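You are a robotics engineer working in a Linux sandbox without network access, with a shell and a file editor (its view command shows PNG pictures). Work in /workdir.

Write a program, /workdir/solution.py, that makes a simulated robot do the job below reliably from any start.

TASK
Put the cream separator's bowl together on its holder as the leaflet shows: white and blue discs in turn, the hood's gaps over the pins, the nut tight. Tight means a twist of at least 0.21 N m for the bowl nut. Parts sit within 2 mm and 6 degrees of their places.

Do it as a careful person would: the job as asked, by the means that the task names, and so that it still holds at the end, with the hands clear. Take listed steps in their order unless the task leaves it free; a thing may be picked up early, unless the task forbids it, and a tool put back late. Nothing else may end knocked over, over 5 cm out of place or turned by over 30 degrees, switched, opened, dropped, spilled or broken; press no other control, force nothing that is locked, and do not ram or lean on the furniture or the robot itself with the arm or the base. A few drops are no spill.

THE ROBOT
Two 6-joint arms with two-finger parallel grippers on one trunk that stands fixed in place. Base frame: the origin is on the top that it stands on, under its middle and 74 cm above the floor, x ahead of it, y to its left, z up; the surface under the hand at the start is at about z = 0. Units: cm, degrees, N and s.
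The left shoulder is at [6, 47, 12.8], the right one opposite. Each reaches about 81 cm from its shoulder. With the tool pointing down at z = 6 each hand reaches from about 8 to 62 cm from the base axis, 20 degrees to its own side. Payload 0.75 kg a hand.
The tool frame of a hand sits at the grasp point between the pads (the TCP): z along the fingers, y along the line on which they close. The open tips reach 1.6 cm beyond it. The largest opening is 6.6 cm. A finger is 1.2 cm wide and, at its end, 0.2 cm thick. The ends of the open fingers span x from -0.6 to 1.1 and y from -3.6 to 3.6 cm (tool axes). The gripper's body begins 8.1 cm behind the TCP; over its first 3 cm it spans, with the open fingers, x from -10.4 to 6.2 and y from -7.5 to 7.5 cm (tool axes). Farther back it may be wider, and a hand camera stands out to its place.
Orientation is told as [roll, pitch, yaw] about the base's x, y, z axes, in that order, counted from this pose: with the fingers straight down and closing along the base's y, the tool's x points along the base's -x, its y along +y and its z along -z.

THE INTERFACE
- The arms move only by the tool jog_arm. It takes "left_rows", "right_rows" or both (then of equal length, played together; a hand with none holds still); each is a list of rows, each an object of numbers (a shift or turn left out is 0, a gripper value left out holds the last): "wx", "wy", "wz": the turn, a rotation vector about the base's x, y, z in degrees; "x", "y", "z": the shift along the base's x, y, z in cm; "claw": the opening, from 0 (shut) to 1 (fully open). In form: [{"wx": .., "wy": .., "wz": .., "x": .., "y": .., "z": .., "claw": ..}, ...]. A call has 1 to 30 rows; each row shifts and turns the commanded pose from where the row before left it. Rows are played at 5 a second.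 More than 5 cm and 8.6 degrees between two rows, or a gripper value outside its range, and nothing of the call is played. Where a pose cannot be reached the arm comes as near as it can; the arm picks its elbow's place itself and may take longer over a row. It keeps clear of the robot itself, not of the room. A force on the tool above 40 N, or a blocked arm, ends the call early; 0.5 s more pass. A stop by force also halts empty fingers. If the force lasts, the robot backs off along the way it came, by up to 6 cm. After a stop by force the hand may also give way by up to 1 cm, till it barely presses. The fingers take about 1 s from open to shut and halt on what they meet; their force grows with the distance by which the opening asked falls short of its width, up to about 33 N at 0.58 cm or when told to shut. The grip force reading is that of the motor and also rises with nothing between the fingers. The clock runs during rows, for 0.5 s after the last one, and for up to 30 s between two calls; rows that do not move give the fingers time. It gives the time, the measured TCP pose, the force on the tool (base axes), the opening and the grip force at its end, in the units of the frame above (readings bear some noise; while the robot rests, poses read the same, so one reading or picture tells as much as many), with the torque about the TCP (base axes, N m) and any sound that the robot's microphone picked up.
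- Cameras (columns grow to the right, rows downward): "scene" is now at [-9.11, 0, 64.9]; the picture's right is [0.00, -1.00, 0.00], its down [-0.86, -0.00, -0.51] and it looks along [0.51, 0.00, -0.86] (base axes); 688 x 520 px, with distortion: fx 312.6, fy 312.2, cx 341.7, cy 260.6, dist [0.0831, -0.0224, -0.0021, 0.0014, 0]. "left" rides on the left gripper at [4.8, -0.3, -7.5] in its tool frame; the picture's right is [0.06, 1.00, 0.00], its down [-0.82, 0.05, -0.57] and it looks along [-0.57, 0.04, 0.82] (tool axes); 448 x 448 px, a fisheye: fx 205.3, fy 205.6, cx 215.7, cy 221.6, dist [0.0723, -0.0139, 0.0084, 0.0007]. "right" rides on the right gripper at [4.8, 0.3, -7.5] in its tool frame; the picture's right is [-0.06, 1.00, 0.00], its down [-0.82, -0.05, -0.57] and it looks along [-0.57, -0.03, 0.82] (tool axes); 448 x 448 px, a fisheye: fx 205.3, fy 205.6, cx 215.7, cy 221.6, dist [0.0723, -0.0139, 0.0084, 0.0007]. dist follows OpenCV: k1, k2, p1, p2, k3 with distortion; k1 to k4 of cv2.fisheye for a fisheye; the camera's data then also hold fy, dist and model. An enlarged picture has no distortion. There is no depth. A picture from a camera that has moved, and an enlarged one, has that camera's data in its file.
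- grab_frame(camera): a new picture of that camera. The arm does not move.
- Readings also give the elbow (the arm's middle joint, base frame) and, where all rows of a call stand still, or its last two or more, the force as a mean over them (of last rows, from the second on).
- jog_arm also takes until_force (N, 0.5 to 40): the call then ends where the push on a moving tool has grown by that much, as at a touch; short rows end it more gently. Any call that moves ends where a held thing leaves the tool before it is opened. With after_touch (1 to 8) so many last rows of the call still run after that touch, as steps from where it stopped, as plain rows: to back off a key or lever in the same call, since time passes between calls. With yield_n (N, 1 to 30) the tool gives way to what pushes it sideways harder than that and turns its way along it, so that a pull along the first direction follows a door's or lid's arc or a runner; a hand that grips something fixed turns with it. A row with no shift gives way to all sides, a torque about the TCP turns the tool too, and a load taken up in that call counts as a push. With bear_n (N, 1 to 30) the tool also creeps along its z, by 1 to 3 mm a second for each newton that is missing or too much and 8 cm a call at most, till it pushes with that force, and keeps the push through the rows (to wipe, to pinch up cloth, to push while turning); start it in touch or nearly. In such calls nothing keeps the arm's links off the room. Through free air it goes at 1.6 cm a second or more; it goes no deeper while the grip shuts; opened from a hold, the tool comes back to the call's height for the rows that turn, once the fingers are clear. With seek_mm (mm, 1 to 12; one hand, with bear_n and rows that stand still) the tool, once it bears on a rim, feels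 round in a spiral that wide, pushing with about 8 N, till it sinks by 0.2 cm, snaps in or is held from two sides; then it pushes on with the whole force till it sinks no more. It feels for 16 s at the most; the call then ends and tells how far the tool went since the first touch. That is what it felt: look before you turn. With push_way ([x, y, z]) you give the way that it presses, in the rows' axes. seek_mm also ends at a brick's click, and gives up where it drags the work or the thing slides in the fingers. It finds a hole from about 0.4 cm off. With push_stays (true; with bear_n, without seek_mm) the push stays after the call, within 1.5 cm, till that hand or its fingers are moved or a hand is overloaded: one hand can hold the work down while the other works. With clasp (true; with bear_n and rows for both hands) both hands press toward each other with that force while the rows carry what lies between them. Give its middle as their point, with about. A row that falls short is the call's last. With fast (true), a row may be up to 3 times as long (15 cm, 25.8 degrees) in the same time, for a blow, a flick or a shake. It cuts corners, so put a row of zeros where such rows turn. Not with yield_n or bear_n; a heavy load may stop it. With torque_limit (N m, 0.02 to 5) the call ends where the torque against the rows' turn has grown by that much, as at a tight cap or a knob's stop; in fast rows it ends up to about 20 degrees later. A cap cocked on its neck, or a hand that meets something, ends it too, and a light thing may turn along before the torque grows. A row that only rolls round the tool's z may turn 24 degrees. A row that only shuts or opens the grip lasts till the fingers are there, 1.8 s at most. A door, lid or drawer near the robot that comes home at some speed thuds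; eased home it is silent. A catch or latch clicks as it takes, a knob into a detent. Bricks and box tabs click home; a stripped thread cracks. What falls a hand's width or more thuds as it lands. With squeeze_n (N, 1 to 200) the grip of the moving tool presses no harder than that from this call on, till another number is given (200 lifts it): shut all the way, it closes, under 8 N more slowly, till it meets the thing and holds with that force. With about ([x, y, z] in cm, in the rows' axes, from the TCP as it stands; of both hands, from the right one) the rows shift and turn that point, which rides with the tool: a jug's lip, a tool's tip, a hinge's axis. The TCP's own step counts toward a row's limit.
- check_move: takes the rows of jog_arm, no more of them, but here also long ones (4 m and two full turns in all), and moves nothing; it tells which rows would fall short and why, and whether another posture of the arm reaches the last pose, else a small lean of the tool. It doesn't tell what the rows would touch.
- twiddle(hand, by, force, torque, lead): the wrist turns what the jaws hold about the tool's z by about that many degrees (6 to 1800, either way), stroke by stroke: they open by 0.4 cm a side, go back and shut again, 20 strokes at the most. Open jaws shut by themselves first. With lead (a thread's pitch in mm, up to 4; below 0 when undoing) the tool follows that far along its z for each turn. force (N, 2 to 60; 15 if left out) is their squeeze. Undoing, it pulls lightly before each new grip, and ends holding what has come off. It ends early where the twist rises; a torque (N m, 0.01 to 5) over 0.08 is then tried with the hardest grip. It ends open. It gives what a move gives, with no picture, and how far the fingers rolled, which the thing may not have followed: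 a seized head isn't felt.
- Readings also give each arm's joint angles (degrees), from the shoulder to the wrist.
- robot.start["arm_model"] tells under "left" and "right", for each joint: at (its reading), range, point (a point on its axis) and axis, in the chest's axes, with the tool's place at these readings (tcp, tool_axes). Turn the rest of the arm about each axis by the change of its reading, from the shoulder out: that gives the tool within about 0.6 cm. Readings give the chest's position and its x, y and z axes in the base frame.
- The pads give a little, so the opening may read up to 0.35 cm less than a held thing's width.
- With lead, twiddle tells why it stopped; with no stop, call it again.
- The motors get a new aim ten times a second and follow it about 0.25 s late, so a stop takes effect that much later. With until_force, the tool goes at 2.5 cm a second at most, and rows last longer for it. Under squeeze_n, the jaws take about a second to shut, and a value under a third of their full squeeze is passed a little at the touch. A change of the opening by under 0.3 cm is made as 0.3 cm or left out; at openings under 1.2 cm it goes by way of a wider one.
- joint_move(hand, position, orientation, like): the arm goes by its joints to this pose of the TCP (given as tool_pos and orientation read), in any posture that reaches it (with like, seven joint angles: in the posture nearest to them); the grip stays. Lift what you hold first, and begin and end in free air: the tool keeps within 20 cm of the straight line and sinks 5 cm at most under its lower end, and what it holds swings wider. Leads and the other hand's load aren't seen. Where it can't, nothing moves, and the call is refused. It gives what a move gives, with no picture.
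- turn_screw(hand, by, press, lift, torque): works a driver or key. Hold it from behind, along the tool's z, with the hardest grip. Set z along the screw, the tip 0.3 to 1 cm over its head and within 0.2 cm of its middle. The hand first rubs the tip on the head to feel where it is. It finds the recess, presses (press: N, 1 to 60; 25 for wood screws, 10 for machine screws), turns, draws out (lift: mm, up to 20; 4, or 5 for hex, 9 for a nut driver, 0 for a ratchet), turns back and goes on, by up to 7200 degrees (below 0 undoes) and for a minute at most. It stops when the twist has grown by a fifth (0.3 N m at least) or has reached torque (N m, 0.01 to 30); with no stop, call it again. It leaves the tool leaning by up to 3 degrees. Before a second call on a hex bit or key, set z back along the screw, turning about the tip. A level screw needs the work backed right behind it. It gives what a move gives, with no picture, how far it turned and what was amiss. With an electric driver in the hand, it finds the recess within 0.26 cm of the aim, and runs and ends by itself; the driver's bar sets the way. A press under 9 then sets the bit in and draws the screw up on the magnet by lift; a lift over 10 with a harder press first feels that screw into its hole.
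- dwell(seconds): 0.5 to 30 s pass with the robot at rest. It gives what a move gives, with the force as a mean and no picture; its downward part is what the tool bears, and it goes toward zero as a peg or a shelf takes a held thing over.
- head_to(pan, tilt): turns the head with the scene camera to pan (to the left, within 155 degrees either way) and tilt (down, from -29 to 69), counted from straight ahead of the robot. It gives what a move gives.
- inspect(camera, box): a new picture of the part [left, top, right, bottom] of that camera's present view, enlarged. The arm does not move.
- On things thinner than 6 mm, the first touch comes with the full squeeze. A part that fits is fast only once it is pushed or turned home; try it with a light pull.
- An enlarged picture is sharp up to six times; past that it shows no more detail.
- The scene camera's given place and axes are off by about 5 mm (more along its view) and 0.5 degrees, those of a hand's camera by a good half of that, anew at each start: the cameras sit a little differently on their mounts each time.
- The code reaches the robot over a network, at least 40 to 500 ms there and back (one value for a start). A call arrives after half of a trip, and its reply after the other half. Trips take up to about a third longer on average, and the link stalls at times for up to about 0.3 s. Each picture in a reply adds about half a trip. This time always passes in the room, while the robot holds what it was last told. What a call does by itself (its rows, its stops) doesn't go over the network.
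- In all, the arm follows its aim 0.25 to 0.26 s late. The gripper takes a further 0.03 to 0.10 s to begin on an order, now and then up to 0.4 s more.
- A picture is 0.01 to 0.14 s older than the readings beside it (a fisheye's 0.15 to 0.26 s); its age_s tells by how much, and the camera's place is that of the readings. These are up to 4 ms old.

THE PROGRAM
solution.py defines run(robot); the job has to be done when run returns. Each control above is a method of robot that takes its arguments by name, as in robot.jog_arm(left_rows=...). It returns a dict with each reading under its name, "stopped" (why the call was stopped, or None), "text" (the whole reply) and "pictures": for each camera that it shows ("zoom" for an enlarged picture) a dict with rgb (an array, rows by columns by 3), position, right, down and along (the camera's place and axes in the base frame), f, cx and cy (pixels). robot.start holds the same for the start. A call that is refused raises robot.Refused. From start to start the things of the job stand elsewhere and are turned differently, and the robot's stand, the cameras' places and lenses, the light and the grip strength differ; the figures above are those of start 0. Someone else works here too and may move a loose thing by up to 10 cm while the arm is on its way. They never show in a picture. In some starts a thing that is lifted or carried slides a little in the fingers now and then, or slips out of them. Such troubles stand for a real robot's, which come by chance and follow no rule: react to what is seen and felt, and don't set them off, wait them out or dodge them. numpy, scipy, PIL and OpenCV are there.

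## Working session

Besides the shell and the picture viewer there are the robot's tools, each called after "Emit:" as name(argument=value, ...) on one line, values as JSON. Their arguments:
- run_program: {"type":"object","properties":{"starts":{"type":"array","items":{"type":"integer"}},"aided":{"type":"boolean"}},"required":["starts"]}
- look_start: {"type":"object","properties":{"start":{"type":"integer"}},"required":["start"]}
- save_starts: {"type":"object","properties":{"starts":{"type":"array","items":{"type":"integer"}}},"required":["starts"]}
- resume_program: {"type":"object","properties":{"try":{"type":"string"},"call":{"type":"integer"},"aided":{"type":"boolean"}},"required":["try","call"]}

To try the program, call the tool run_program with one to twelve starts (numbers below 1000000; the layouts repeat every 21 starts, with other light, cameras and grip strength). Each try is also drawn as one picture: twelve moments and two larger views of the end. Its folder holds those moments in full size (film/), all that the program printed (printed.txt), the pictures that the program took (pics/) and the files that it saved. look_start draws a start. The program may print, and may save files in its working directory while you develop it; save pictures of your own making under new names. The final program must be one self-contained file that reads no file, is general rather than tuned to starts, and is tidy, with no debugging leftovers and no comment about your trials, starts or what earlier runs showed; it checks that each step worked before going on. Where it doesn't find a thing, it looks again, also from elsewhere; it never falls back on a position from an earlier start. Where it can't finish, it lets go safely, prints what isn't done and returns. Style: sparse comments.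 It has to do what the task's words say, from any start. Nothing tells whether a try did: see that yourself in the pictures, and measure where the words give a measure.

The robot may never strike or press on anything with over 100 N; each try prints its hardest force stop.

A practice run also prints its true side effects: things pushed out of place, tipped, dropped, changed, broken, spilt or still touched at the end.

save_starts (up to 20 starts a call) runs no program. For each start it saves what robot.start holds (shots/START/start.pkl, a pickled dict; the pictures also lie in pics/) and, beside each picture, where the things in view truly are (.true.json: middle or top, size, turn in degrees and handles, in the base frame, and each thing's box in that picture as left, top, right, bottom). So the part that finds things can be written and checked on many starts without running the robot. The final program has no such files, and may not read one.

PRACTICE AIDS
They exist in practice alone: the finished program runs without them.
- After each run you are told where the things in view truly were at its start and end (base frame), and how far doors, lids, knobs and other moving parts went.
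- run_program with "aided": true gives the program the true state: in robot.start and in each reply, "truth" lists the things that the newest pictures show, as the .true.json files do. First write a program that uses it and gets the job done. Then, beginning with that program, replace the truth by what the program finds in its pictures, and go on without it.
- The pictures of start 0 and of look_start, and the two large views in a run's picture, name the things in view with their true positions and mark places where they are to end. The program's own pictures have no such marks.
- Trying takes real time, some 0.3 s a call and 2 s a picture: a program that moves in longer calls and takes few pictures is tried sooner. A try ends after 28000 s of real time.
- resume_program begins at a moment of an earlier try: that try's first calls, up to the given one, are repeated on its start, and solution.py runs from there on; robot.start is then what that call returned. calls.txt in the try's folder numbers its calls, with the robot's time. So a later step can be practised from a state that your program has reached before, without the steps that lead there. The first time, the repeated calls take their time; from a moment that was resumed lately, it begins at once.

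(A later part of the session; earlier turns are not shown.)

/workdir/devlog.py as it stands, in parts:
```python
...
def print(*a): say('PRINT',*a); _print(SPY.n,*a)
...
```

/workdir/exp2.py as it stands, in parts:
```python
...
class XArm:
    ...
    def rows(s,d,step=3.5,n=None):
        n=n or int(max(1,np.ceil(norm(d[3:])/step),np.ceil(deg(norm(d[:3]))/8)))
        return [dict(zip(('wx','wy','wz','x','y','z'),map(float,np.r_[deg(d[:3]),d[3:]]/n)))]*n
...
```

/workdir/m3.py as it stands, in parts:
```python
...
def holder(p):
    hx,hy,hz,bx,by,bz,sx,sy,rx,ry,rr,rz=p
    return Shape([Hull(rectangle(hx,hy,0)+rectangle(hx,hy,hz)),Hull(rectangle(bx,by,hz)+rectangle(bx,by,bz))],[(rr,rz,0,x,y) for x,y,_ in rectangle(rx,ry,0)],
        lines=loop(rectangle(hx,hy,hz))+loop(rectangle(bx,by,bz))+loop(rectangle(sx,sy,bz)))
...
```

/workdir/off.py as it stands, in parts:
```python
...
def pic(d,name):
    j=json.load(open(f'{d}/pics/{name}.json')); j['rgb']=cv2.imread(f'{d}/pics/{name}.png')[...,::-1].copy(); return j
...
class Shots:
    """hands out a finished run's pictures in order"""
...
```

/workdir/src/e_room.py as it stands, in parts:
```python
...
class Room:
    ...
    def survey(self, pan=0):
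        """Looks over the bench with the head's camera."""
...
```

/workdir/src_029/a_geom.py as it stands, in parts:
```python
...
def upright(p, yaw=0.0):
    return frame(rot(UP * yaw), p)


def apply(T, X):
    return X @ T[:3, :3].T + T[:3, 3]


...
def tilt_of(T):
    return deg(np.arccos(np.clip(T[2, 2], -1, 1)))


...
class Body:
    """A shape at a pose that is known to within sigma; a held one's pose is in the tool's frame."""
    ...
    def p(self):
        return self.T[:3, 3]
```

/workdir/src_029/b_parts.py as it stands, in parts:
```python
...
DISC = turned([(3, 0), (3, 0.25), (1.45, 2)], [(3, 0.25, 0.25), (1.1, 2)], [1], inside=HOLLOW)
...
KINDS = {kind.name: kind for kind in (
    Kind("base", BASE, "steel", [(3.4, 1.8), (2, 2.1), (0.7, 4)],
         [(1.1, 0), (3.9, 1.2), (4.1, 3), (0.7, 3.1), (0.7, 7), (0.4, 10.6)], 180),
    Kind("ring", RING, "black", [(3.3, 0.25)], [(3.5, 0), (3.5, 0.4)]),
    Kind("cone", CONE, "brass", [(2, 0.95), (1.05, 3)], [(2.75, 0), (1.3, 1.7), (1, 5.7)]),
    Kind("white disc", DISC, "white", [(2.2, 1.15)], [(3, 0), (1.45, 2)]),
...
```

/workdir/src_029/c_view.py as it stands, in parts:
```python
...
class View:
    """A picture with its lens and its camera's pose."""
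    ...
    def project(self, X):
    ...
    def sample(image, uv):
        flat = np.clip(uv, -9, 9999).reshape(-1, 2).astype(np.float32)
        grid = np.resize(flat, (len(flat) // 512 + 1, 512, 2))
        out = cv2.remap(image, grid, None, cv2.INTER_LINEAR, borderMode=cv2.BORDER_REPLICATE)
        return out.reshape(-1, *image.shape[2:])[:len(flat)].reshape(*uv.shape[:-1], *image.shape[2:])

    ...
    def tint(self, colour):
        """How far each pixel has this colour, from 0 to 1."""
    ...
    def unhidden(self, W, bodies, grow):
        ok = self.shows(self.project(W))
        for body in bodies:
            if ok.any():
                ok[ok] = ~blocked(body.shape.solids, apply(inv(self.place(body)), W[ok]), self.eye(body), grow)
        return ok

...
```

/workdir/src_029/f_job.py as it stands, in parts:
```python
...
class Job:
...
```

View /workdir/runs/029_start422/film.png

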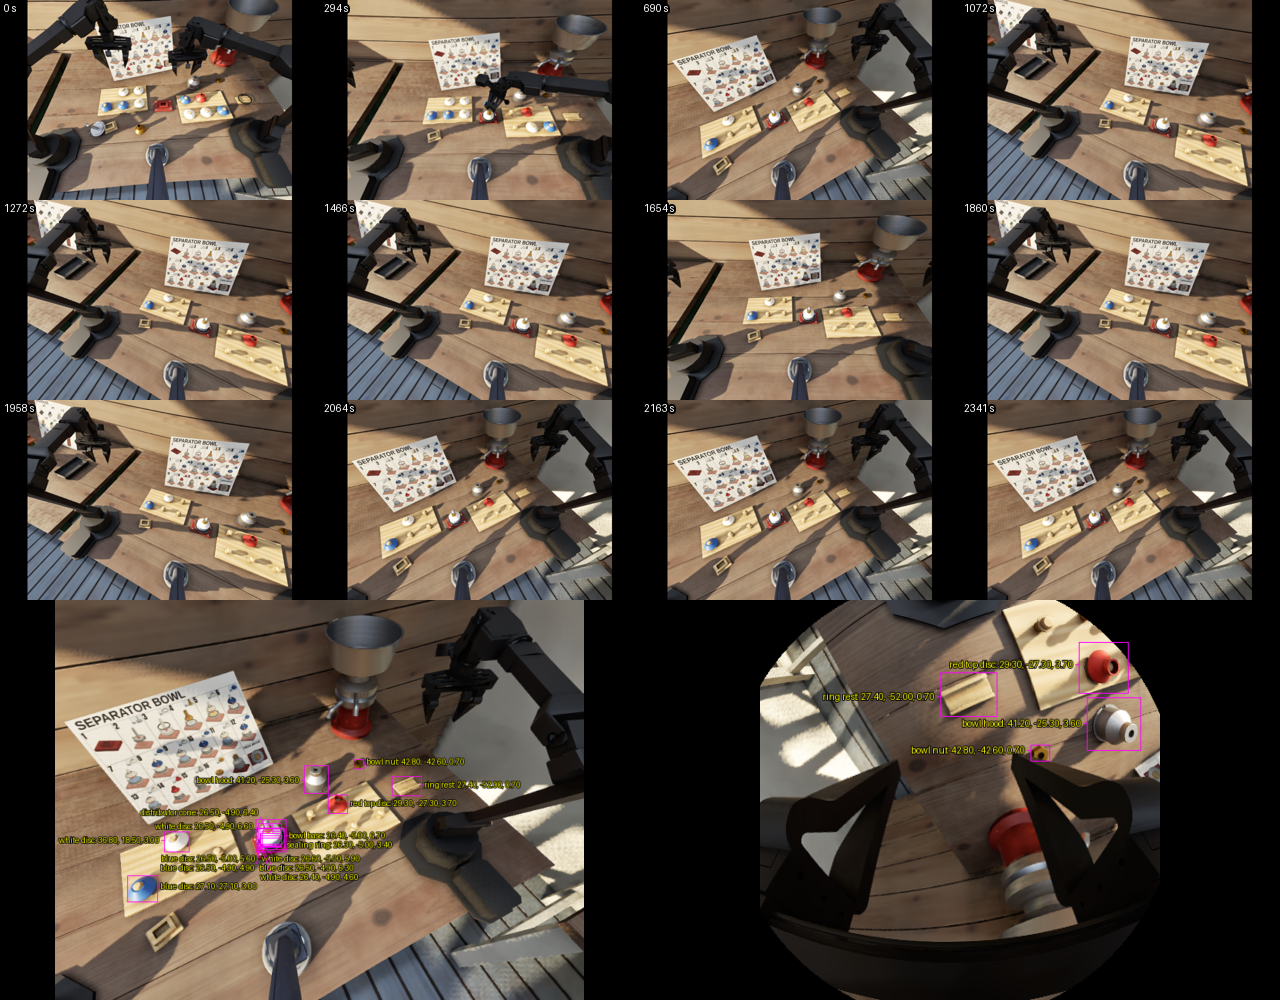

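Emit:
save_starts(starts=[422,427,435,440])

```text
shots/422: start.pkl, pics/000_scene.true.json, pics/000_right.true.json, pics/000_left.true.json
shots/427: start.pkl, pics/000_scene.true.json, pics/000_right.true.json, pics/000_left.true.json
shots/435: start.pkl, pics/000_scene.true.json, pics/000_right.true.json, pics/000_left.true.json
shots/440: start.pkl, pics/000_scene.true.json, pics/000_right.true.json, pics/000_left.true.json
```

```bash
cd /workdir && cat off.py && cat t72.py t74.py && ls runs/029_start422 && ls runs/029_start422/pics | wc -l && head -c 1500 runs/029_start422/calls.txt
```

```text
from dev import *
import os
def pic(d,name):
    j=json.load(open(f'{d}/pics/{name}.json')); j['rgb']=cv2.imread(f'{d}/pics/{name}.png')[...,::-1].copy(); return j
def names(d): return sorted((os.path.basename(f)[:-4] for f in glob.glob(d+'/pics/*.png')),key=lambda s:int(s.split('_')[0]))
class Shots:
    """hands out a finished run's pictures in order"""
    Refused=KeyError
    def __init__(s,run,at=1):
        s.d='runs/'+run; s.start=pickle.load(open(f'shots/{run.split("start")[1]}/start.pkl','rb')); s.all=names(s.d); s.seek(at)
    def seek(s,at): s.left=[n for n in s.all if int(n.split('_')[0])>=at]
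    def head_to(s,**k): pass
    def grab_frame(s,camera):
        while not s.left[0].endswith(camera): s.left.pop(0)
        return dict(pictures={camera:pic(s.d,s.left.pop(0))})
    def inspect(s,camera,box): assert s.left[0].endswith('zoom'),s.left[0]; return dict(pictures={'zoom':pic(s.d,s.left.pop(0))})
    def check_move(s,**k): return dict(text='')
def pose_at(S,arm,name):
    p=pic(S.d,name); N=inv(arm.first)@View(S.start['pictures'][arm.side]).T; T=View(p).T@inv(N)
    q=arm.q
    for W in arm.arc(arm.forward(q)[0],T): q=arm.inverse(W,q)
    arm.q=arm.inverse(T,q); S.seek(int(name.split('_')[0]))
from off import *
S=Shots(sys.argv[1]); j=Job(S); j.room.survey(0); r=j.room
print(r.holder.p,r.machine and r.machine.p,r.leaflet and r.leaflet.p,[b.p for b in r.boards])
for b in r.parts:
    if 'disc' not in b.kind.name or not b.sure: print(b.kind.name,b.p,round(b.support,2),b.sure)
print(S.all[:24])
for t in json.load(open(f'shots/{sys.argv[1].split("start")[1]}/pics/000_scene.true.json'))['things']:
    if 'disc' not in t['name']: print({k:v for k,v in t.items() if k in('name','centre','yaw','tilt')})
from off import *
d='runs/'+sys.argv[1]; a,b=map(int,sys.argv[2:4]); out=[]
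for n in names(d):
    if a<=int(n.split('_')[0])<=b and 'zoom' not in n:
        j=json.load(open(f'{d}/pics/{n}.json')); out.append(n+('' if 'scene' in n else str(np.round(j['position']).astype(int))))
print(' '.join(out))
calls.txt
film
film.png
pics
printed.txt
solution.py
1302
1 6.8 s jog_arm
2 7.0 s grab_frame
3 13.8 s jog_arm
4 14.1 s grab_frame
5 15.6 s head_to
6 15.8 s grab_frame
7 16.1 s inspect
8 16.5 s inspect
9 16.8 s inspect
10 17.1 s inspect
11 17.5 s inspect
12 17.8 s inspect
13 20.1 s inspect
14 32.8 s jog_arm
15 34.6 s jog_arm
16 34.8 s grab_frame
17 35.2 s grab_frame
18 42.7 s jog_arm
19 44.5 s jog_arm
20 51.5 s jog_arm
21 54.8 s jog_arm
22 55.0 s grab_frame
23 55.5 s grab_frame
24 56.8 s check_move
25 61.9 s jog_arm
26 62.1 s grab_frame
27 62.6 s inspect
28 63.9 s check_move
29 65.4 s jog_arm
30 67.8 s jog_arm
31 68.0 s grab_frame
32 69.6 s jog_arm
33 71.2 s jog_arm
34 73.1 s jog_arm
35 73.4 s grab_frame
36 73.7 s inspect
37 80.5 s jog_arm
38 80.8 s grab_frame
39 81.2 s inspect
40 83.0 s jog_arm
41 84.5 s jog_arm
42 85.8 s jog_arm
43 87.2 s jog_arm
44 87.4 s grab_frame
45 90.4 s jog_arm
46 90.6 s grab_frame
47 91.8 s jog_arm
48 93.1 s jog_arm
49 95.5 s jog_arm
50 95.7 s grab_frame
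51 96.1 s inspect
52 103.4 s jog_arm
53 106.7 s jog_arm
54 107.0 s check_move
55 110.7 s jog_arm
56 110.9 s grab_frame
57 111.7 s check_move
58 113.2 s jog_arm
59 114.5 s jog_arm
60 116.5 s jog_arm
61 116.7 s grab_frame
62 118.3 s jog_arm
63 119.6 s jog_arm
64 126.0 s jog_arm
65 127.9 s jog_arm
66 128.2 s grab_frame
67 135.3 s jog_arm
68 139.5 s jog_arm
69 139.7 s grab_frame
70 141.5 s jog_arm
71 142.8 s jog_arm
72 143.0 s grab_frame
73 146.3 s jog_arm
74 146.5 s grab_frame
75 147.0 s grab_frame
76 148.9 s jog_arm
77 150.2 s jog_arm
78 151.6 s jog_arm
79 15
```

```bash
cd /workdir && export OMP_NUM_THREADS=1 && cat src/c_view.py
```

```text
# ------------------------------------------------------------------ seeing

def ramp(values, zero, one):
    return np.clip((values - zero) / (one - zero), 0, 1)


class View:
    """A picture with its lens and its camera's pose."""

    def __init__(self, picture):
        self.rgb, self.model, self.dist = picture["rgb"], picture.get("model"), picture.get("dist")
        self.f = np.array([picture["f"], picture.get("fy", picture["f"])])
        self.c = np.array([picture["cx"], picture["cy"]])
        u, _, v = np.linalg.svd(np.array([picture[k] for k in ("right", "down", "along")]).T)
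        self.T = frame(u @ v, picture["position"])
        self.hand = np.eye(4)
        self.tone = np.sqrt(cv2.GaussianBlur(self.rgb.astype(np.float32), (0, 0), 0.6) + 8)
        self.slopes, self.tints = {}, {}

    def project(self, X):
        P = (X - self.T[:3, 3]) @ self.T[:3, :3]
        if self.model == "fisheye":
            r = np.maximum(np.hypot(P[..., 0], P[..., 1]), 1e-9)
            t, k = np.arctan2(r, P[..., 2]), self.dist
            q = np.minimum(t * t, 3)
            t = t * (1 + q * (k[0] + q * (k[1] + q * (k[2] + q * k[3]))))
            return P[..., :2] * (t / r)[..., None] * self.f + self.c
        x, y = (P[..., k] / np.maximum(P[..., 2], 1e-3) for k in (0, 1))
        if self.model == "radial":
            k1, k2, p1, p2, k3 = self.dist
            q = np.minimum(x * x + y * y, 2.5)
            g = 1 + q * (k1 + q * (k2 + q * k3))
            x, y = (x * g + 2 * p1 * x * y + p2 * (q + 2 * x * x),
                    y * g + 2 * p2 * x * y + p1 * (q + 2 * y * y))
        return np.stack([x, y], -1) * self.f + self.c

    def ground(self, uv, z):
        """Where the ray through a pixel meets the level z."""
        d = (np.asarray(uv, float) - self.c) / self.f
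        for _ in range(12):
            t = norm(d) + 1e-9
            way = self.T[:3, :3] @ (np.r_[d * np.sin(t) / t, np.cos(t)] if self.model == "fisheye" else np.r_[d, 1])
            d = d + 0.7 * (uv - self.project(self.T[:3, 3] + way)) / self.f
        return self.T[:3, 3] + way * (z - self.T[2, 3]) / way[2]

    def shows(self, uv, margin=4):
        h, w = self.rgb.shape[:2]
        ok = (uv > margin).all(-1) & (uv[..., 0] < w - margin) & (uv[..., 1] < h - margin)
        if self.model == "fisheye":
            ok &= norm((uv - self.c) / self.f, axis=-1) < 1.17
        return ok

    @staticmethod
    def sample(image, uv):
        flat = np.clip(uv, -9, 9999).reshape(-1, 2).astype(np.float32)
        grid = np.resize(flat, (len(flat) // 512 + 1, 512, 2))
        out = cv2.remap(image, grid, None, cv2.INTER_LINEAR, borderMode=cv2.BORDER_REPLICATE)
        return out.reshape(-1, *image.shape[2:])[:len(flat)].reshape(*uv.shape[:-1], *image.shape[2:])

    def agreement(self, uv, n, blur):
        """How far the picture has an edge across n at each of these pixels, from -1 to 1."""
        if blur not in self.slopes:
            gx, gy = (cv2.Sobel(self.tone, cv2.CV_32F, a, 1 - a) / 8 for a in (1, 0))
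            field = np.dstack([(gx * gx - gy * gy).sum(2), 2 * (gx * gy).sum(2), (gx * gx + gy * gy).sum(2)])
            field = cv2.GaussianBlur(field, (0, 0), 0.7)
            field = field[..., :2] / (field[..., 2:] + 0.08)
            self.slopes[blur] = cv2.GaussianBlur(field, (0, 0), blur) if blur else field
        g = self.sample(self.slopes[blur], uv)
        return g[..., 0] * (n[..., 0] ** 2 - n[..., 1] ** 2) + g[..., 1] * 2 * n[..., 0] * n[..., 1]

    def tint(self, colour):
        """How far each pixel has this colour, from 0 to 1."""
        if not self.tints:
            soft = self.tone ** 2 - 8
            c = np.log(soft + 6)
            red, blue, light = c[..., 0] - c[..., 1], c[..., 2] - c[..., 1], c.mean(2)
            lit = light >= min(3.6, light.max())
            light = light - np.median(light[lit])
            cool = blue - red - np.clip(np.median((blue - red)[lit]) + 0.43, -0.2, 0)
            grey, glare = ramp(cool, 0.45, 0.25), ramp(soft[..., 1], 215, 250)
            self.tints = {"brass": ramp(blue - 0.45 * glare, -0.5, -0.75), "blue": ramp(cool, 0.25, 0.5),
                          "red": ramp(red, 0.6, 0.85) * ramp(blue, -0.9, -0.6), "black": ramp(light, -0.4, -0.8),
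                          "white": ramp(cool, -0.38, -0.22) * ramp(light, -0.4, 0) * grey,
                          "steel": ramp(cool + 0.3 * light, -0.5, 0.1) * ramp(light, -0.8, -0.3) * grey}
        return self.tints[colour]

    def scale(self, p):
        return self.f[0] / norm(p - self.T[:3, 3])

    def crossings(self, uv, n, reach):
        """Offsets and strengths of the edges met along the normals."""
        s = np.arange(-reach - 1, reach + 1.01, 0.5)
        line = uv[:, None] + n[:, None] * s[:, None]
        side = np.c_[-n[:, 1], n[:, 0]][:, None]
        left, mid, right = (self.sample(self.tone, line + k * side) for k in (-1.2, 0, 1.2))
        tone = (left + mid + right) / 3
        g = norm(tone[:, 2:] - tone[:, :-2], axis=2)
        along = norm(left - right, axis=2)[:, 2:-2] / 2.4
        a, b, c = g[:, :-2], g[:, 1:-1], g[:, 2:]
        strength = np.where((b >= a) & (b > c) & (b > 1.5 * along), b, 0)
        return s[2:-2] + np.clip(0.25 * (a - c) / np.minimum(a - 2 * b + c, -1e-6), -0.3, 0.3), strength

    def place(self, body):
        return self.T @ self.hand @ body.T if body.held else body.T

    def eye(self, body):
        """The camera's place in a body's frame."""
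        return apply(inv(self.place(body)), self.T[:3, 3])

    def unhidden(self, W, bodies, grow):
        ok = self.shows(self.project(W))
        for body in bodies:
            if ok.any():
                ok[ok] = ~blocked(body.shape.solids, apply(inv(self.place(body)), W[ok]), self.eye(body), grow)
        return ok

    def outline(self, body, others=(), pitch=3.0):
        """The body's edge points that show: in its own frame, their directions and edge numbers."""
        X, D, E = body.shape.edges(self.eye(body), self.f[0], pitch)
        ok = self.unhidden(apply(self.place(body), X), [other for other in others if other is not body], 0.08)
        return X[ok], D[ok], E[ok]

    def normals(self, T, X, D):
        uv = self.project(apply(T, X))
        t = unit(self.project(apply(T, X + 0.01 * D)) - uv)
        return uv, np.stack([t[..., 1], -t[..., 0]], -1)


def fit(view, bodies, camera=None, cover=(), reaches=(5, 4, 3, 2, 2, 1.5)):
    """Moves the bodies, and the camera if its sigma is given, till their edges meet the picture's."""
    everything = [*bodies, *cover]
    start = [b.T.copy() for b in bodies] + [view.T.copy()]
    sigma = np.concatenate([b.sigma for b in bodies] + [np.zeros(6) if camera is None else camera])
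    prior = 1 / np.maximum(sigma, 1e-6) ** 2
    for turn, reach in enumerate(reaches):
        if turn % 2 == 0:
            marks = [view.outline(b, everything) for b in bodies]
            owner = np.concatenate([np.full(len(m[0]), k) for k, m in enumerate(marks)])
            if not len(owner):
                break
        uv, n = map(np.vstack, zip(*(view.normals(view.place(b), *m[:2]) for b, m in zip(bodies, marks))))
        offsets, strength = view.crossings(uv, n, reach)
        merit = np.minimum(strength, 1.5) ** 0.7 * (strength > 0.12)
        for scale in (0.6 * reach, 0.4 * reach, 0.3 * reach):
            W = np.vstack([apply(view.place(b), m[0]) for b, m in zip(bodies, marks)])
            now = view.project(W)
            miss = offsets - ((now - uv) * n).sum(1)[:, None]
            weight = merit / (1 + (miss / scale) ** 2) ** 2
            pick = np.arange(len(W)), weight.argmax(1)
            miss, weight = miss[pick], weight[pick] * 2
            g = np.stack([((view.project(W + e) - now) * n).sum(1) for e in np.eye(3) * 1e-3], 1) * 1e3
            J = np.zeros((len(W), len(prior)))
            for k, b in enumerate(bodies):
                i = owner == k
                axes = (view.T @ view.hand)[:3, :3] if b.held else np.eye(3)
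                J[i, 6 * k:6 * k + 6] = np.c_[np.cross(W[i] - view.place(b)[:3, 3], g[i]) @ axes, g[i] @ axes]
                if not b.held:
                    J[i, -6:] = -np.c_[np.cross(W[i] - view.T[:3, 3], g[i]), g[i]]
            drift = np.concatenate([gap(T, T0) for T, T0 in zip([b.T for b in bodies] + [view.T], start)])
            normal = J.T @ (J * weight[:, None]) + np.diag(prior)
            step = np.linalg.solve(normal, J.T @ (weight * miss) - prior * drift).reshape(-1, 6)
            for b, s in zip([*bodies, view], step):
                b.T = nudged(b.T, s)
    for k, b in enumerate(bodies):
        mine = owner == k
        b.seen = mine.sum()
        b.support = np.mean((abs(miss[mine]) < 0.8) & (weight[mine] > 0.05)) if b.seen else 0.0


def grid(*axes):
    return np.stack(np.meshgrid(*axes, indexing="ij"), -1).reshape(-1, len(axes))


def span(half, step):
    return np.arange(-round(half / step), round(half / step) + 1) * step


def scan(view, W, D, pivot, steps, blur):
    """The agreement of edge points with the picture after each of these steps about the pivot."""
    n = view.normals(np.eye(4), W, D)[1]
    scores = []
    for part in np.array_split(steps, len(steps) * len(W) // 200000 + 1):
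        R = Rotation.from_rotvec(part[:, :3]).as_matrix().transpose(0, 2, 1)
        P = (W - pivot) @ R + pivot + part[:, None, 3:]
        uv = view.project(P)
        if abs(steps[:, :3]).max() > 0.2:
            t = unit(view.project(P + 0.01 * D @ R) - uv)
            n = np.stack([t[..., 1], -t[..., 0]], -1)
        scores.append(view.agreement(uv, n, blur).mean(1))
    return np.concatenate(scores)


def edge_points(view, bodies, others, most=250):
    marks = [(view.place(b), *view.outline(b, others)[:2]) for b in bodies]
    W, D = np.vstack([apply(T, X) for T, X, _ in marks]), np.vstack([D @ T[:3, :3].T for T, _, D in marks])
    keep = np.linspace(0, len(W) - 1, min(most, len(W))).astype(int)
    return W[keep], D[keep]


def shift_camera(view, bodies, others, steps, blur=1.0):
    W, D = edge_points(view, bodies, others)
    if len(W) > 10:
        step = steps[scan(view, W, D, view.T[:3, 3], steps, blur).argmax()]
        R = rot(-step[:3])
        view.T = frame(R @ view.T[:3, :3], view.T[:3, 3] - R @ step[3:])


def shift_body(view, body, others, steps, blur=1.0):
    W, D = edge_points(view, [body], others, 150)
    if len(W) > 10:
        T = view.place(body)
        T = nudged(T, steps[scan(view, W, D, T[:3, 3], steps, blur).argmax()])
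        body.T = inv(view.T @ view.hand) @ T if body.held else T


def shifts(level, step, height=0.0, rise=0.4, turn=0):
    return grid([0], [0], span(rad(turn), rad(4)), span(level, step), span(level, step), span(height, rise))


def tips_and_turns(tilt, tilt_step, yaw, yaw_step):
    return grid(*[span(rad(tilt), rad(tilt_step))] * 2, span(rad(yaw), rad(yaw_step)), [0], [0], [0])


def place_camera(view, holder, boards, cover):
    """Finds the pose of a camera that may be some degrees off: by the holder first, then round it by the boards."""
    marks = [holder, *boards]
    shift_camera(view, marks, marks + cover, tips_and_turns(8, 0.6, 6, 2), 2.5)
    shift_camera(view, [holder], marks + cover, shifts(2, 0.1, 1.5, 0.5))
    fit(view, [holder], spread(3, 3, 2, 2), boards + cover, (5, 4, 3, 2))
    orbit = tips_and_turns(6, 0.5, 4, 1)
    orbit[:, 3:] = np.cross(orbit[:, :3], view.T[:3, 3] - holder.p - UP)
    shift_camera(view, marks, marks + cover, orbit, 2.0)
    for body in boards:
        shift_body(view, body, marks + cover, shifts(1.2, 0.1))
    for _ in range(2):
        fit(view, marks, spread(2, 2, 1, 1), cover)


def lines_shown(view, body, others):
    """How well a body's straight edges show, on both sides of its x axis."""
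    X, D, E = view.outline(body, others, 2.0)
    uv, n = view.normals(view.place(body), X, D)
    first = len(body.shape.circles)
    mine = (E >= first) & (E < first + len(body.shape.lines))
    mine[mine] = ~((norm(uv[mine, None] - uv[~mine], axis=2) < 3.5) & (abs(n[mine] @ n[~mine].T) > 0.8)).any(1)
    X, uv, n = X[mine], uv[mine], n[mine]
    contrast = norm(view.sample(view.tone, uv + 1.5 * n) - view.sample(view.tone, uv - 1.5 * n), axis=1)
    merit = view.agreement(uv, n, 0) * np.minimum(contrast, 1.5)
    sides = np.bincount(2 * (X[:, 0] > 0) + (X[:, 1] > 0), merit, 4).reshape(2, 2)
    return (1.5 * sides.min(1).sum() + 0.25 * sides.sum()) / np.sqrt(len(uv) + 10)


def gaps_shown(view, hood, others, angles):
    """For each turn of the hood, how far its flange's colour breaks off where the gaps would be."""
    W = apply(view.place(hood), rings([(3.88, 0.5)], 360))
    seen = view.unhidden(W + 0.05 * view.place(hood)[:3, 2], [hood, *others], 0.06)
    if seen.sum() < 50:
        return 0.0
    around, tone = rad(np.flatnonzero(seen)), view.sample(view.tone, view.project(W[seen]))
    usual = np.median(tone[abs(wrap(around[:, None] - around)).argsort(1)[:, :50]], axis=1)
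    odd = ramp(norm(tone - usual, axis=1), 1.5, 3) - 0.4
    off = deg(abs(wrap(around - angles[:, None], np.pi)))
    return 0.3 * np.select([off < 6.8, off < 11], [1, -1.5]) @ odd


def turn_body(view, body, others, angles):
    """Turns a body about its own axis by the angle at which it shows best."""
    turned = [Body(body.shape, body.T @ upright((0, 0, 0), angle), held=body.held) for angle in angles]
    others = [other for other in others if other is not body]
    scores = np.array([lines_shown(view, b, others) for b in turned])
    if body.shape is HOOD:
        scores += gaps_shown(view, body, others, angles)
    body.T = turned[np.argmax(scores - 0.01 * abs(angles))].T


def shift_ring(view, ring, others, steps):
    """Shifts a ring to where the picture gets lighter all round its outer edge."""
    outside, inside = (apply(ring.T, rings([(RING.radius + r, RING.cord)], 48)) for r in (0.32, 0.08))
    seen = view.unhidden(outside + UP * RING.cord, others, 0.3)
    outside, inside = (view.sample(view.tone, view.project(W + steps[:, None, 3:])).mean(2) for W in (outside, inside))
    ring.T = nudged(ring.T, steps[(np.minimum(outside - inside, 4) @ seen).argmax()])


def cord_shown(view, T, others):
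    """How far a ring's cord is black, and darker than both its sides in some colour, from 0 to 1."""
    core = apply(T, rings([(RING.radius, RING.cord)], 48))
    side = 0.45 * unit(np.cross(np.roll(core, 1, 0) - np.roll(core, -1, 0), core - view.T[:3, 3]))
    left, middle, right = (view.sample(view.tone, view.project(core + k * side)) for k in (-1, 0, 1))
    seen, black = view.unhidden(core, others, 0.3), view.sample(view.tint("black"), view.project(core))
    ridge = ramp((np.minimum(left, right) - middle).max(1), 0.2, 1.2)
    return ramp((ridge + 0.4 * black) @ seen / max(seen.sum(), 16), 0.45, 0.85)


def likeness(view, body, others=()):
    """How well a body's edges and colour agree with the picture; about 0 for chance and 1 at best."""
    T, kind = view.place(body), body.kind
    X, D, _ = view.outline(body, others)
    if len(X) < 12:
        return 0.0
    edges = view.agreement(*view.normals(T, X, D), 0).mean()
    if kind is None or kind.colour == "steel":
        return edges
    if kind.shape is RING:
        return edges * cord_shown(view, T, others)
    skin = apply(T, kind.skin)
    skin = skin[view.unhidden(skin, [b for b in others if b is not body] + [body] * int(view.eye(body)[2] > 0), -0.15)]
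    if len(skin) < 2:
        return 0.0
    return edges * ramp(view.sample(view.tint(kind.colour), view.project(skin)).mean(), 0.05, 0.35)


def blobs(view, kind, level, count, covers):
    """Pixels where a patch of about the kind's size and colour lies over the bench."""
    size = kind.radius * view.scale(view.ground(np.array(view.rgb.shape[1::-1]) / 2, 0)) / 2
    small = cv2.resize(view.tint(kind.colour), None, fx=0.5, fy=0.5, interpolation=cv2.INTER_AREA)
    if kind.shape is RING:
        wide = cv2.morphologyEx(small, cv2.MORPH_OPEN, np.ones((int(size / 3) + 3,) * 2))
        peak = cv2.GaussianBlur(small - cv2.dilate(wide, np.ones((5, 5))), (0, 0), 0.8 * size)
    else:
        peak = cv2.GaussianBlur(small, (0, 0), 0.6 * size) - 0.8 * cv2.GaussianBlur(small, (0, 0), 1.5 * size)
    tops = np.argwhere((peak >= cv2.dilate(peak, np.ones((int(size) + 2,) * 2))) & (peak > 0.02))
    found = []
    for v, u in sorted(tops, key=lambda top: -peak[tuple(top)]):
        uv = np.array([u, v]) * 2 + 0.5
        p = view.ground(uv, level + kind.middle[2])
        near = (view.model != "fisheye" or view.scale(p) > 5) and -8 < p[0] < 64 and abs(p[1]) < 76
        if near and norm(view.project(p) - uv) < 3 and view.unhidden(p[None], [b for b in covers if b.held], -0.3)[0]:
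            found.append((peak[v, u], uv, p))
        if len(found) == count:
            break
    return found


def attitudes(kind, tilts):
    yaws = np.arange(0, kind.period, rad(12 if kind.shape is NUT else 5)) if kind.shape in (NUT, HOLDER) else [0]
    out = []
    for tilt in rad(tilts):
        count = max(1, round(30 * np.sin(tilt)))
        for a in np.arange(count) * 2 * np.pi / count:
            out += [rot([tilt * np.cos(a), tilt * np.sin(a), 0]) @ rot(UP * yaw) for yaw in yaws]
    return out


def rough_pose(view, kind, uv, level, turns, others):
    """The best of these attitudes for a thing that rests on the level near a pixel, and its score."""
    best, half = (-1, None), 0.5 + kind.radius * (1.1 if kind.shape is RING else 0.7)
    steps = shifts(half, max(0.2, half / 16))
    for R in turns:
        height = level - ((kind.bulk - kind.middle) @ R.T)[:, 2].min()
        middle = view.ground(uv, height)
        if kind.shape is RING and abs(R[:, 2] @ unit(view.T[:3, 3] - middle)) < 0.3:
            continue
        body = Body(kind.shape, frame(R, middle - R @ kind.middle), kind=kind)
        W, D = edge_points(view, [body], others, 70)
        if len(W) > 12:
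            scores = scan(view, W, D, middle, steps, max(1, round(view.scale(middle) * max(0.13, half / 25))))
            if scores.max() > best[0]:
                body.T = nudged(body.T, steps[scores.argmax()])
                best = scores.max(), body
    return best


def refine(view, body, others, tilt):
    """Brings a body that is roughly right onto the picture's edges."""
    steps = grid(*[span(rad(tilt), rad(2))] * 2, [0], *[span(0.3, 0.1)] * 2, [0])
    steps[:, 3:] -= np.cross(steps[:, :3], view.place(body)[:3, :3] @ body.kind.middle)
    shift_body(view, body, others, steps)
    fit(view, [body], None, others, (3, 2))
    if body.kind.period:
        turn_body(view, body, others, span(body.kind.period / 2, rad(2)))
    fit(view, [body], None, others, (3, 2, 2, 1.5))


def find(views, kind, level=0.0, tilts=(0,), count=1, known=(), covers=()):
    """The things of a kind that show best in these views, each with its likeness as its support."""
    spots = sorted(((*blob, view) for view in views for blob in blobs(view, kind, level, count + 8, covers)),
                   key=lambda spot: -spot[0])
    chosen, turns = [], attitudes(kind, tilts)
    for _, uv, p, view in spots:
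        margin = min(*uv, *(view.rgb.shape[1::-1] - uv)) / view.scale(p)
        twin = [c for c in chosen if norm(c[0] - p) < 2.5]
        if twin and twin[0][1] < min(margin, kind.radius + 3):
            twin[0][1:] = margin, uv, view
        elif not twin and len(chosen) < 2 * count + 8 and all(norm((p - b.p)[:2]) > 2 for b in known):
            chosen.append([p, margin, uv, view])
    rough = [(*rough_pose(view, kind, uv, level, turns, covers), view) for _, _, uv, view in chosen]
    found = []
    for _, body, view in sorted(rough, key=lambda r: -r[0])[:count + 4]:
        if body is not None:
            body.sigma = spread(4 if len(tilts) > 1 else 0.3, 3, 0.5, 0.15 if len(tilts) < 4 else 0.5)
            refine(view, body, covers, 6 if len(tilts) > 1 else 0)
            shown = len(view.outline(body, covers)[0]) / (len(body.shape.edges(view.eye(body), view.f[0])[0]) + 1)
            body.support = likeness(view, body, covers) * ramp(shown, 0.1, 0.5)
            found.append(body)
    best = []
    for body in sorted(found, key=lambda b: -b.support):
        if all(norm((body.p - b.p)[:2]) > 2.5 for b in best):
            best.append(body)
    return best[:count]
```

```bash
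cd /workdir && export OMP_NUM_THREADS=1 && cat > t80.py <<'E'
from off import *
S=Shots(sys.argv[1]); j=Job(S); j.room.survey(0); r=j.room
print(r.holder.p,r.machine and r.machine.p,r.leaflet and r.leaflet.p,[b.p for b in r.boards])
for b in r.parts: print(b.kind.name,b.p.round(1),round(b.support,2),b.sure, round(tilt_of(b.T)))
print(S.all[:24])
E
python3 t80.py 029_start422; python3 t74.py 029_start422 280 520 | fold -w 200; cat src/b_parts.py
```

```text
[26.   -5.33  0.  ] [ 61.89 -51.52   0.  ] [52.32  5.38  0.42] [array([31.65, 17.9 ,  0.  ]), array([ 24.  , -28.03,   0.  ])]
base [14.3 28.9  0.8] 0.76 True 12
ring [ 26.9 -52.9   1.6] 0.85 True 0
cone [12.7  7.9  0.3] 0.83 True 0
white disc [ 19.4 -28.3   2.5] 0.93 True 1
white disc [ 18.9 -19.    2.5] 0.92 True 0
white disc [36.7  8.9  2.6] 0.91 True 0
white disc [27.5  8.4  2.7] 0.9 True 0
white disc [26.6 26.9  2.3] 0.9 True 0
blue disc [ 28.2 -18.6   2.4] 0.93 True 0
blue disc [ 19.9 -37.6   2.4] 0.92 True 0
blue disc [27.1 17.7  2.4] 0.9 True 0
top disc [ 28.8 -28.    2.1] 0.79 True 0
hood [ 40.1 -25.7   0.9] 0.76 True 0
nut [ 42.4 -43.5   0.1] 0.84 True 0
['000_scene', '000_left', '000_right', '003_right', '006_left', '008_scene', '009_zoom', '010_zoom', '011_zoom', '012_zoom', '013_zoom', '014_zoom', '015_zoom', '019_right', '020_right', '027_left', '028_left', '033_left', '034_zoom', '039_left', '044_left', '045_zoom', '048_left', '049_zoom']
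280_right[ 15 -40  15] 290_right[ 15 -39  10] 294_right[ 15 -39  14] 296_right[ 24 -10  21] 299_right[ 24 -10  20] 301_right[ 24 -11  20] 303_right[ 24 -11  16] 304_right[ 24 -11  16] 308_right[ 24 -1
0  16] 310_right[ 24 -10  14] 312_right[ 24 -10  13] 317_right[ 24 -10  21] 320_right[25  2 13] 325_right[25  3  9] 329_right[25  3 13] 331_right[ 23 -11  20] 334_right[ 23 -11  19] 336_right[ 23 -11 
 15] 337_right[ 23 -11  15] 339_right[ 23 -11  13] 341_right[ 23 -11  12] 345_right[ 23 -11  20] 351_left[22 23 13] 355_left[22 22  9] 361_left[22 22 13] 364_left[23  1 20] 366_left[23  1 19] 368_left
[23  1 14] 369_left[23  1 14] 372_left[23  1 14] 374_left[23  1 13] 376_left[23  1 12] 380_left[23  1 20] 384_left[32 14 13] 388_left[32 14  9] 394_left[32 14 13] 396_left[23  1 20] 398_left[23  1 19]
 400_left[23  1 14] 401_left[23  1 14] 403_left[23  1 13] 406_left[23  1 13] 410_left[23  1 20] 414_scene 422_scene 430_scene 439_left[27 56 27] 443_right[ 27 -57  27] 447_left[28 39 27] 451_right[ 28
 -39  28] 456_left[15 26 27] 460_right[ 16 -26  28] 463_right[ 45 -33  27] 469_left[23 10 27] 476_scene 484_scene 492_scene 501_left[27 56 27] 505_right[ 27 -57  28] 509_left[28 39 27] 513_right[ 28 -
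39  28] 517_left[15 26 27]


# The parts, each with its origin in the middle of its foot (cm).

def turned(profile, circles, flanks, solids=(), lines=(), inside=None):
    sides = [(profile[k], profile[k + 1]) for k in flanks]
    return Shape([Lathe(profile), *solids], circles, sides, lines, inside)


def both_ends(points):
    return [np.array(points, float) * (s, s, 1) for s in (1, -1)]


PIN = [(r, y, z) for r in (3.7, 4.11) for y, z in
       ((0.3, 1.2), (0.3, 2.64), (0.06, 3), (-0.06, 3), (-0.3, 2.64), (-0.3, 1.2))]
PIN_EDGES = ((0, 1), (1, 2), (3, 4), (4, 5), (6, 7), (7, 8), (9, 10), (10, 11),
             (1, 7), (2, 8), (3, 9), (4, 10), (6, 11))
PIN_LINES = [line for a, b in PIN_EDGES for line in both_ends([PIN[a], PIN[b]])]
GAP_LINES = [line for y in (0.45, -0.45) for line in both_ends([(3.55, y, 0.5), (3.98, y, 0.5)])]
HEXAGON = [(1.732 * np.cos(a), 1.732 * np.sin(a)) for a in rad(np.arange(30, 390, 60))]

BASE = turned([(3.8, 1.2), (3.8, 1.8), (3.06, 1.8), (2.96, 2.1), (0.7, 2.1), (0.7, 10), (0.39, 10.6)],
              [(3.8, 1.8, 0.6), (3, 2.1, 0.3), (0.7, 2.1), (0.39, 10.6)], [4, 5],
              [Hull(p) for p in both_ends(PIN)], PIN_LINES)
RING = Torus(3.3, 0.2)
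CONE = turned([(2.75, 0), (2.75, 0.07), (1.35, 1.7), (1.05, 1.7), (1.05, 5.2), (0.92, 5.7)],
              [(2.75, 0.07, 0.07), (1.35, 1.7), (0.75, 5.7)], [1, 3])
HOLLOW = Shape([], [(3, 0.05), (1.1, 1.95)])
DISC = turned([(3, 0), (3, 0.25), (1.45, 2)], [(3, 0.25, 0.25), (1.1, 2)], [1], inside=HOLLOW)
TOP_DISC = turned([(3, 0), (3, 0.25), (1.4, 2), (1.4, 3.4)], [(3, 0.25, 0.25), (1.4, 3.4), (1.1, 3.4)], [1, 2],
                  inside=HOLLOW)
HOOD = turned([(4.02, 0), (4.02, 0.5), (3.56, 0.5), (3.56, 3.77), (1.83, 5.77), (1.83, 7.2)],
              [(4.02, 0.5), (3.56, 0.5), (3.56, 3.77), (1.83, 5.77), (1.82, 7.2), (0.75, 7.2)], [2, 3, 4],
              lines=GAP_LINES)
NUT = Shape([Hull([(x, y, z) for x, y in HEXAGON for z in (0, 1.3)])], [(0.72, 1.3)],
            lines=[line for z in (0, 1.3) for line in loop([(x, y, z) for x, y in HEXAGON])])
HOLDER = Shape([Hull(rectangle(5.12, 3.52, 0) + rectangle(5.12, 3.52, 1.03)),
                Hull(rectangle(2.43, 1.82, 1) + rectangle(2.43, 1.82, 2.5))],
               [(0.36, 1.22, 0, x, y) for x, y, _ in rectangle(4.12, 2.52, 0)],
               lines=loop(rectangle(5.12, 3.52, 1.03)) + loop(rectangle(2.43, 1.82, 2.5))
               + loop(rectangle(1.52, 0.92, 2.5)))
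MACHINE = turned([(8.7, 0), (8.7, 1.2), (6.3, 2.7), (5.2, 12), (7.15, 12), (7.15, 18.7), (3, 18.7), (3, 25),
                  (9.45, 25), (11.55, 33.3)],
                 [(8.7, 1.2, 1.2), (7.15, 18.7), (9.45, 25), (11.55, 33.3), (10.85, 33.3)], [8])
SPOUTS = np.array([[(7, 0, 14), (13.8, 0, 11.5)], [(5.44, 4.41, 17.5), (10.72, 8.68, 15)]])
PLANK = Shape([Hull(rectangle(13.79, 8.98, 0) + rectangle(13.79, 8.98, 0.97))],
              lines=loop(rectangle(13.79, 8.98, 0.97)))
LEAFLET = Shape([], lines=loop([(21, 0, 0.5), (-21, 0, 0.5), (-21, 14.1, 26.5), (21, 14.1, 26.5)]))


def pegs(side):
    """Where the pegs stand on the board left (1) or right (-1) of the holder."""
    return np.array([(x, y, 2) for x in (-9.2, 0, 9.2) for y in (-4.6, 4.6) if (x, y) != (-side * 9.2, 4.6)])


def board(side):
    """A drying board with all its discs."""
    discs = [Lathe([(3, 0), (3, 0.25), (1.4, 2), (1.4, 3.4)], p) for p in pegs(side)]
    return Shape(PLANK.solids + discs, [(3, 2.25, 0.25, x, y) for x, y, _ in pegs(side)], lines=PLANK.lines)


def fingers(opening):
    """The two fingers on their rail, and the edges of their tips, in the tool's frame."""
    wedge = [(1.0, -0.1, 1.65), (-0.3, -0.1, 1.65), (1.0, 0.3, 1.65), (-2.7, 0.5, -5.3),
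             (1.9, 0.5, -3.6), (2.05, 2.9, -3.6), (-2.7, 3, -5.3)]
    knuckle = [(x, y, z) for x in (-2.5, 2.5) for y, z in ((0.55, -3.6), (3.5, -3.6), (0.55, -8), (5.5, -8))]
    tip = [[(0.75, 0, 1.6), (-0.22, 0, 1.6)], [(-0.22, 0, 1.6), (-2.32, 0.57, -4.07)],
           [(0.75, 0.2, 1.6), (1.49, 1.75, -2.07)]]

    def pair(points):
        return [(np.array(points) + (0, opening / 2, 0)) * (1, s, 1) for s in (1, -1)]
    rail = rectangle(2.5, 9, -7.35) + rectangle(2.5, 9, -12)
    return (Shape([Hull(p) for p in pair(wedge) + pair(knuckle) + [rail]]),
            Shape([], lines=[line for ends in tip for line in pair(ends)]))


class Kind:
    """What a thing looks like: its edges, its colour and where that shows, its bulk and its symmetry."""

    def __init__(self, name, shape, colour, skin, bulk, period=0):
        self.name, self.shape, self.colour, self.period = name, shape, colour, rad(period)
        self.skin, self.bulk, self.profile = rings(skin), rings(bulk), bulk
        self.middle = self.skin.mean(0)
        self.radius, self.height = np.max(bulk, axis=0)


HOLDER_KIND = Kind("holder", HOLDER, "red", [(3, 1.03), (1.7, 2.5)], [(5.1, 0), (2.4, 2.5)], 180)
MACHINE_KIND = Kind("separator", MACHINE, "red", [(7.5, 2), (6, 6)], [(8.7, 0)])
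KINDS = {kind.name: kind for kind in (
    Kind("base", BASE, "steel", [(3.4, 1.8), (2, 2.1), (0.7, 4)],
         [(1.1, 0), (3.9, 1.2), (4.1, 3), (0.7, 3.1), (0.7, 7), (0.4, 10.6)], 180),
    Kind("ring", RING, "black", [(3.3, 0.25)], [(3.5, 0), (3.5, 0.4)]),
    Kind("cone", CONE, "brass", [(2, 0.95), (1.05, 3)], [(2.75, 0), (1.3, 1.7), (1, 5.7)]),
    Kind("white disc", DISC, "white", [(2.2, 1.15)], [(3, 0), (1.45, 2)]),
    Kind("blue disc", DISC, "blue", [(2.2, 1.15)], [(3, 0), (1.45, 2)]),
    Kind("top disc", TOP_DISC, "red", [(2.2, 1.15), (1.4, 2.7)], [(3, 0), (1.4, 2), (1.4, 3.4)]),
    Kind("hood", HOOD, "steel", [(3.56, 2), (2.7, 4.8), (1.3, 7.2)],
         [(4, 0), (3.56, 3.8), (1.83, 5.8), (1.83, 7.2)], 180),
    Kind("nut", NUT, "brass", [(1.15, 1.3)], [(1.7, 0), (1.7, 1.3)], 60))}


def hand_balls(opening):
    """Balls that fill the hand, as centres in the tool's frame and radii."""
    finger = [(0.25, 0.1, 1.2, 0.5), (0.2, 0.4, 0, 0.9), (0, 0.8, -1.5, 1.4), (-0.2, 1.3, -3.4, 2.1), (0, 1.5, -6, 2.5)]
    return np.array([(x, s * (opening / 2 + y), z, r) for x, y, z, r in finger for s in (1, -1)]
                    + [(x, y, -9.7, 2.2) for x in (-1.5, 1.5) for y in (-5.5, -2, 2, 5.5)]
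                    + [(4.8, 0, -8.8, 2.3), (4.5, 0, -12.5, 2.5), (-5, 0, -10.6, 2.8), (-8, 0, -10.6, 2.6),
                       (0, 0, -14, 4), (0, 0, -20, 4.5)])
```

```bash
cd /workdir && export OMP_NUM_THREADS=1 && cat > t81.py <<'E'
from off import *
d='runs/'+sys.argv[1]; rows=[]
for n in sys.argv[2:]:
    v=View(pic(d,n)); im=v.rgb
    w,b=[np.dstack([(255*v.tint(c)).astype(np.uint8)]*3) for c in('white','blue')]
    r=np.hstack([im,w,b]); rows.append(cv2.resize(r,(1500,int(r.shape[0]*1500/r.shape[1]))))
    for P in [(26.6,26.9,2.3),(27.1,17.7,2.4),(36.3,18,2.4),(27.5,8.4,2.6)]:
        for k in('white disc','blue disc'):
            body=Body(DISC,upright(np.array(P)),kind=KINDS[k]); skin=apply(body.T,body.kind.skin); skin=skin[view_ok] if 0 else skin[v.unhidden(skin,[body],-.15)]
            if len(skin): print(n,P,k,len(skin),v.sample(v.tint(body.kind.colour),v.project(skin)).round(1), v.sample(v.rgb,v.project(skin)).astype(int).tolist() if k[0]=='w' else '')
cv2.imwrite('pics/a.png',np.vstack(rows)[...,::-1])
E
python3 t81.py 029_start422 011_zoom 014_zoom; grep -n "def rings" -A8 src/a_geom.py
```

```text
011_zoom (26.6, 26.9, 2.3) white disc 12 [1.  1.  0.9 0.2 0.7 1.  0.  0.  0.  0.  0.  0. ] [[146, 139, 157], [188, 200, 225], [188, 213, 245], [164, 212, 249], [186, 224, 254], [230, 245, 255], [132, 191, 238], [82, 136, 207], [50, 94, 175], [52, 90, 164], [64, 92, 154], [91, 101, 145]]
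011_zoom (26.6, 26.9, 2.3) blue disc 12 [0.  0.  0.1 0.6 0.2 0.  1.  1.  1.  1.  1.  0.8] 
011_zoom (27.1, 17.7, 2.4) white disc 7 [1.  1.  0.5 0.  0.8 1.  0. ] [[164, 161, 179], [187, 198, 219], [167, 204, 239], [148, 208, 249], [188, 225, 254], [230, 245, 255], [125, 188, 236]]
011_zoom (27.1, 17.7, 2.4) blue disc 7 [0.  0.  0.4 1.  0.2 0.  1. ] 
014_zoom (26.6, 26.9, 2.3) white disc 12 [1.  1.  1.  0.2 0.7 1.  0.  0.  0.  0.  0.  0. ] [[143, 137, 161], [184, 195, 214], [189, 213, 243], [161, 210, 248], [185, 223, 254], [229, 244, 255], [129, 188, 235], [80, 135, 205], [52, 95, 177], [51, 89, 163], [65, 91, 151], [89, 99, 141]]
014_zoom (26.6, 26.9, 2.3) blue disc 12 [0.  0.  0.  0.7 0.2 0.  1.  1.  1.  1.  1.  0.8] 
014_zoom (27.1, 17.7, 2.4) white disc 10 [1.  1.  0.6 0.  0.8 1.  0.  0.  0.  0.3] [[165, 162, 177], [184, 192, 213], [169, 205, 240], [148, 207, 248], [189, 226, 255], [230, 246, 255], [128, 190, 238], [82, 138, 207], [60, 103, 179], [107, 116, 154]]
014_zoom (27.1, 17.7, 2.4) blue disc 10 [0.  0.  0.4 1.  0.2 0.  1.  1.  1.  0.4] 
014_zoom (36.3, 18, 2.4) white disc 8 [1. 1. 1. 1. 1. 1. 1. 1.] [[206, 203, 189], [249, 251, 242], [254, 255, 254], [253, 254, 254], [254, 255, 255], [255, 255, 255], [252, 255, 255], [232, 235, 234]]
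014_zoom (36.3, 18, 2.4) blue disc 8 [0. 0. 0. 0. 0. 0. 0. 0.] 
135:def rings(profile, count=12):
136-    a = np.arange(count) * 2 * np.pi / count
137-    return np.vstack([np.c_[r * np.cos(a), r * np.sin(a), np.full(count, z)] for r, z in profile])
138-
139-
140-def loop(corners):
141-    return list(zip(corners, corners[1:] + corners[:1]))
142-
143-
```

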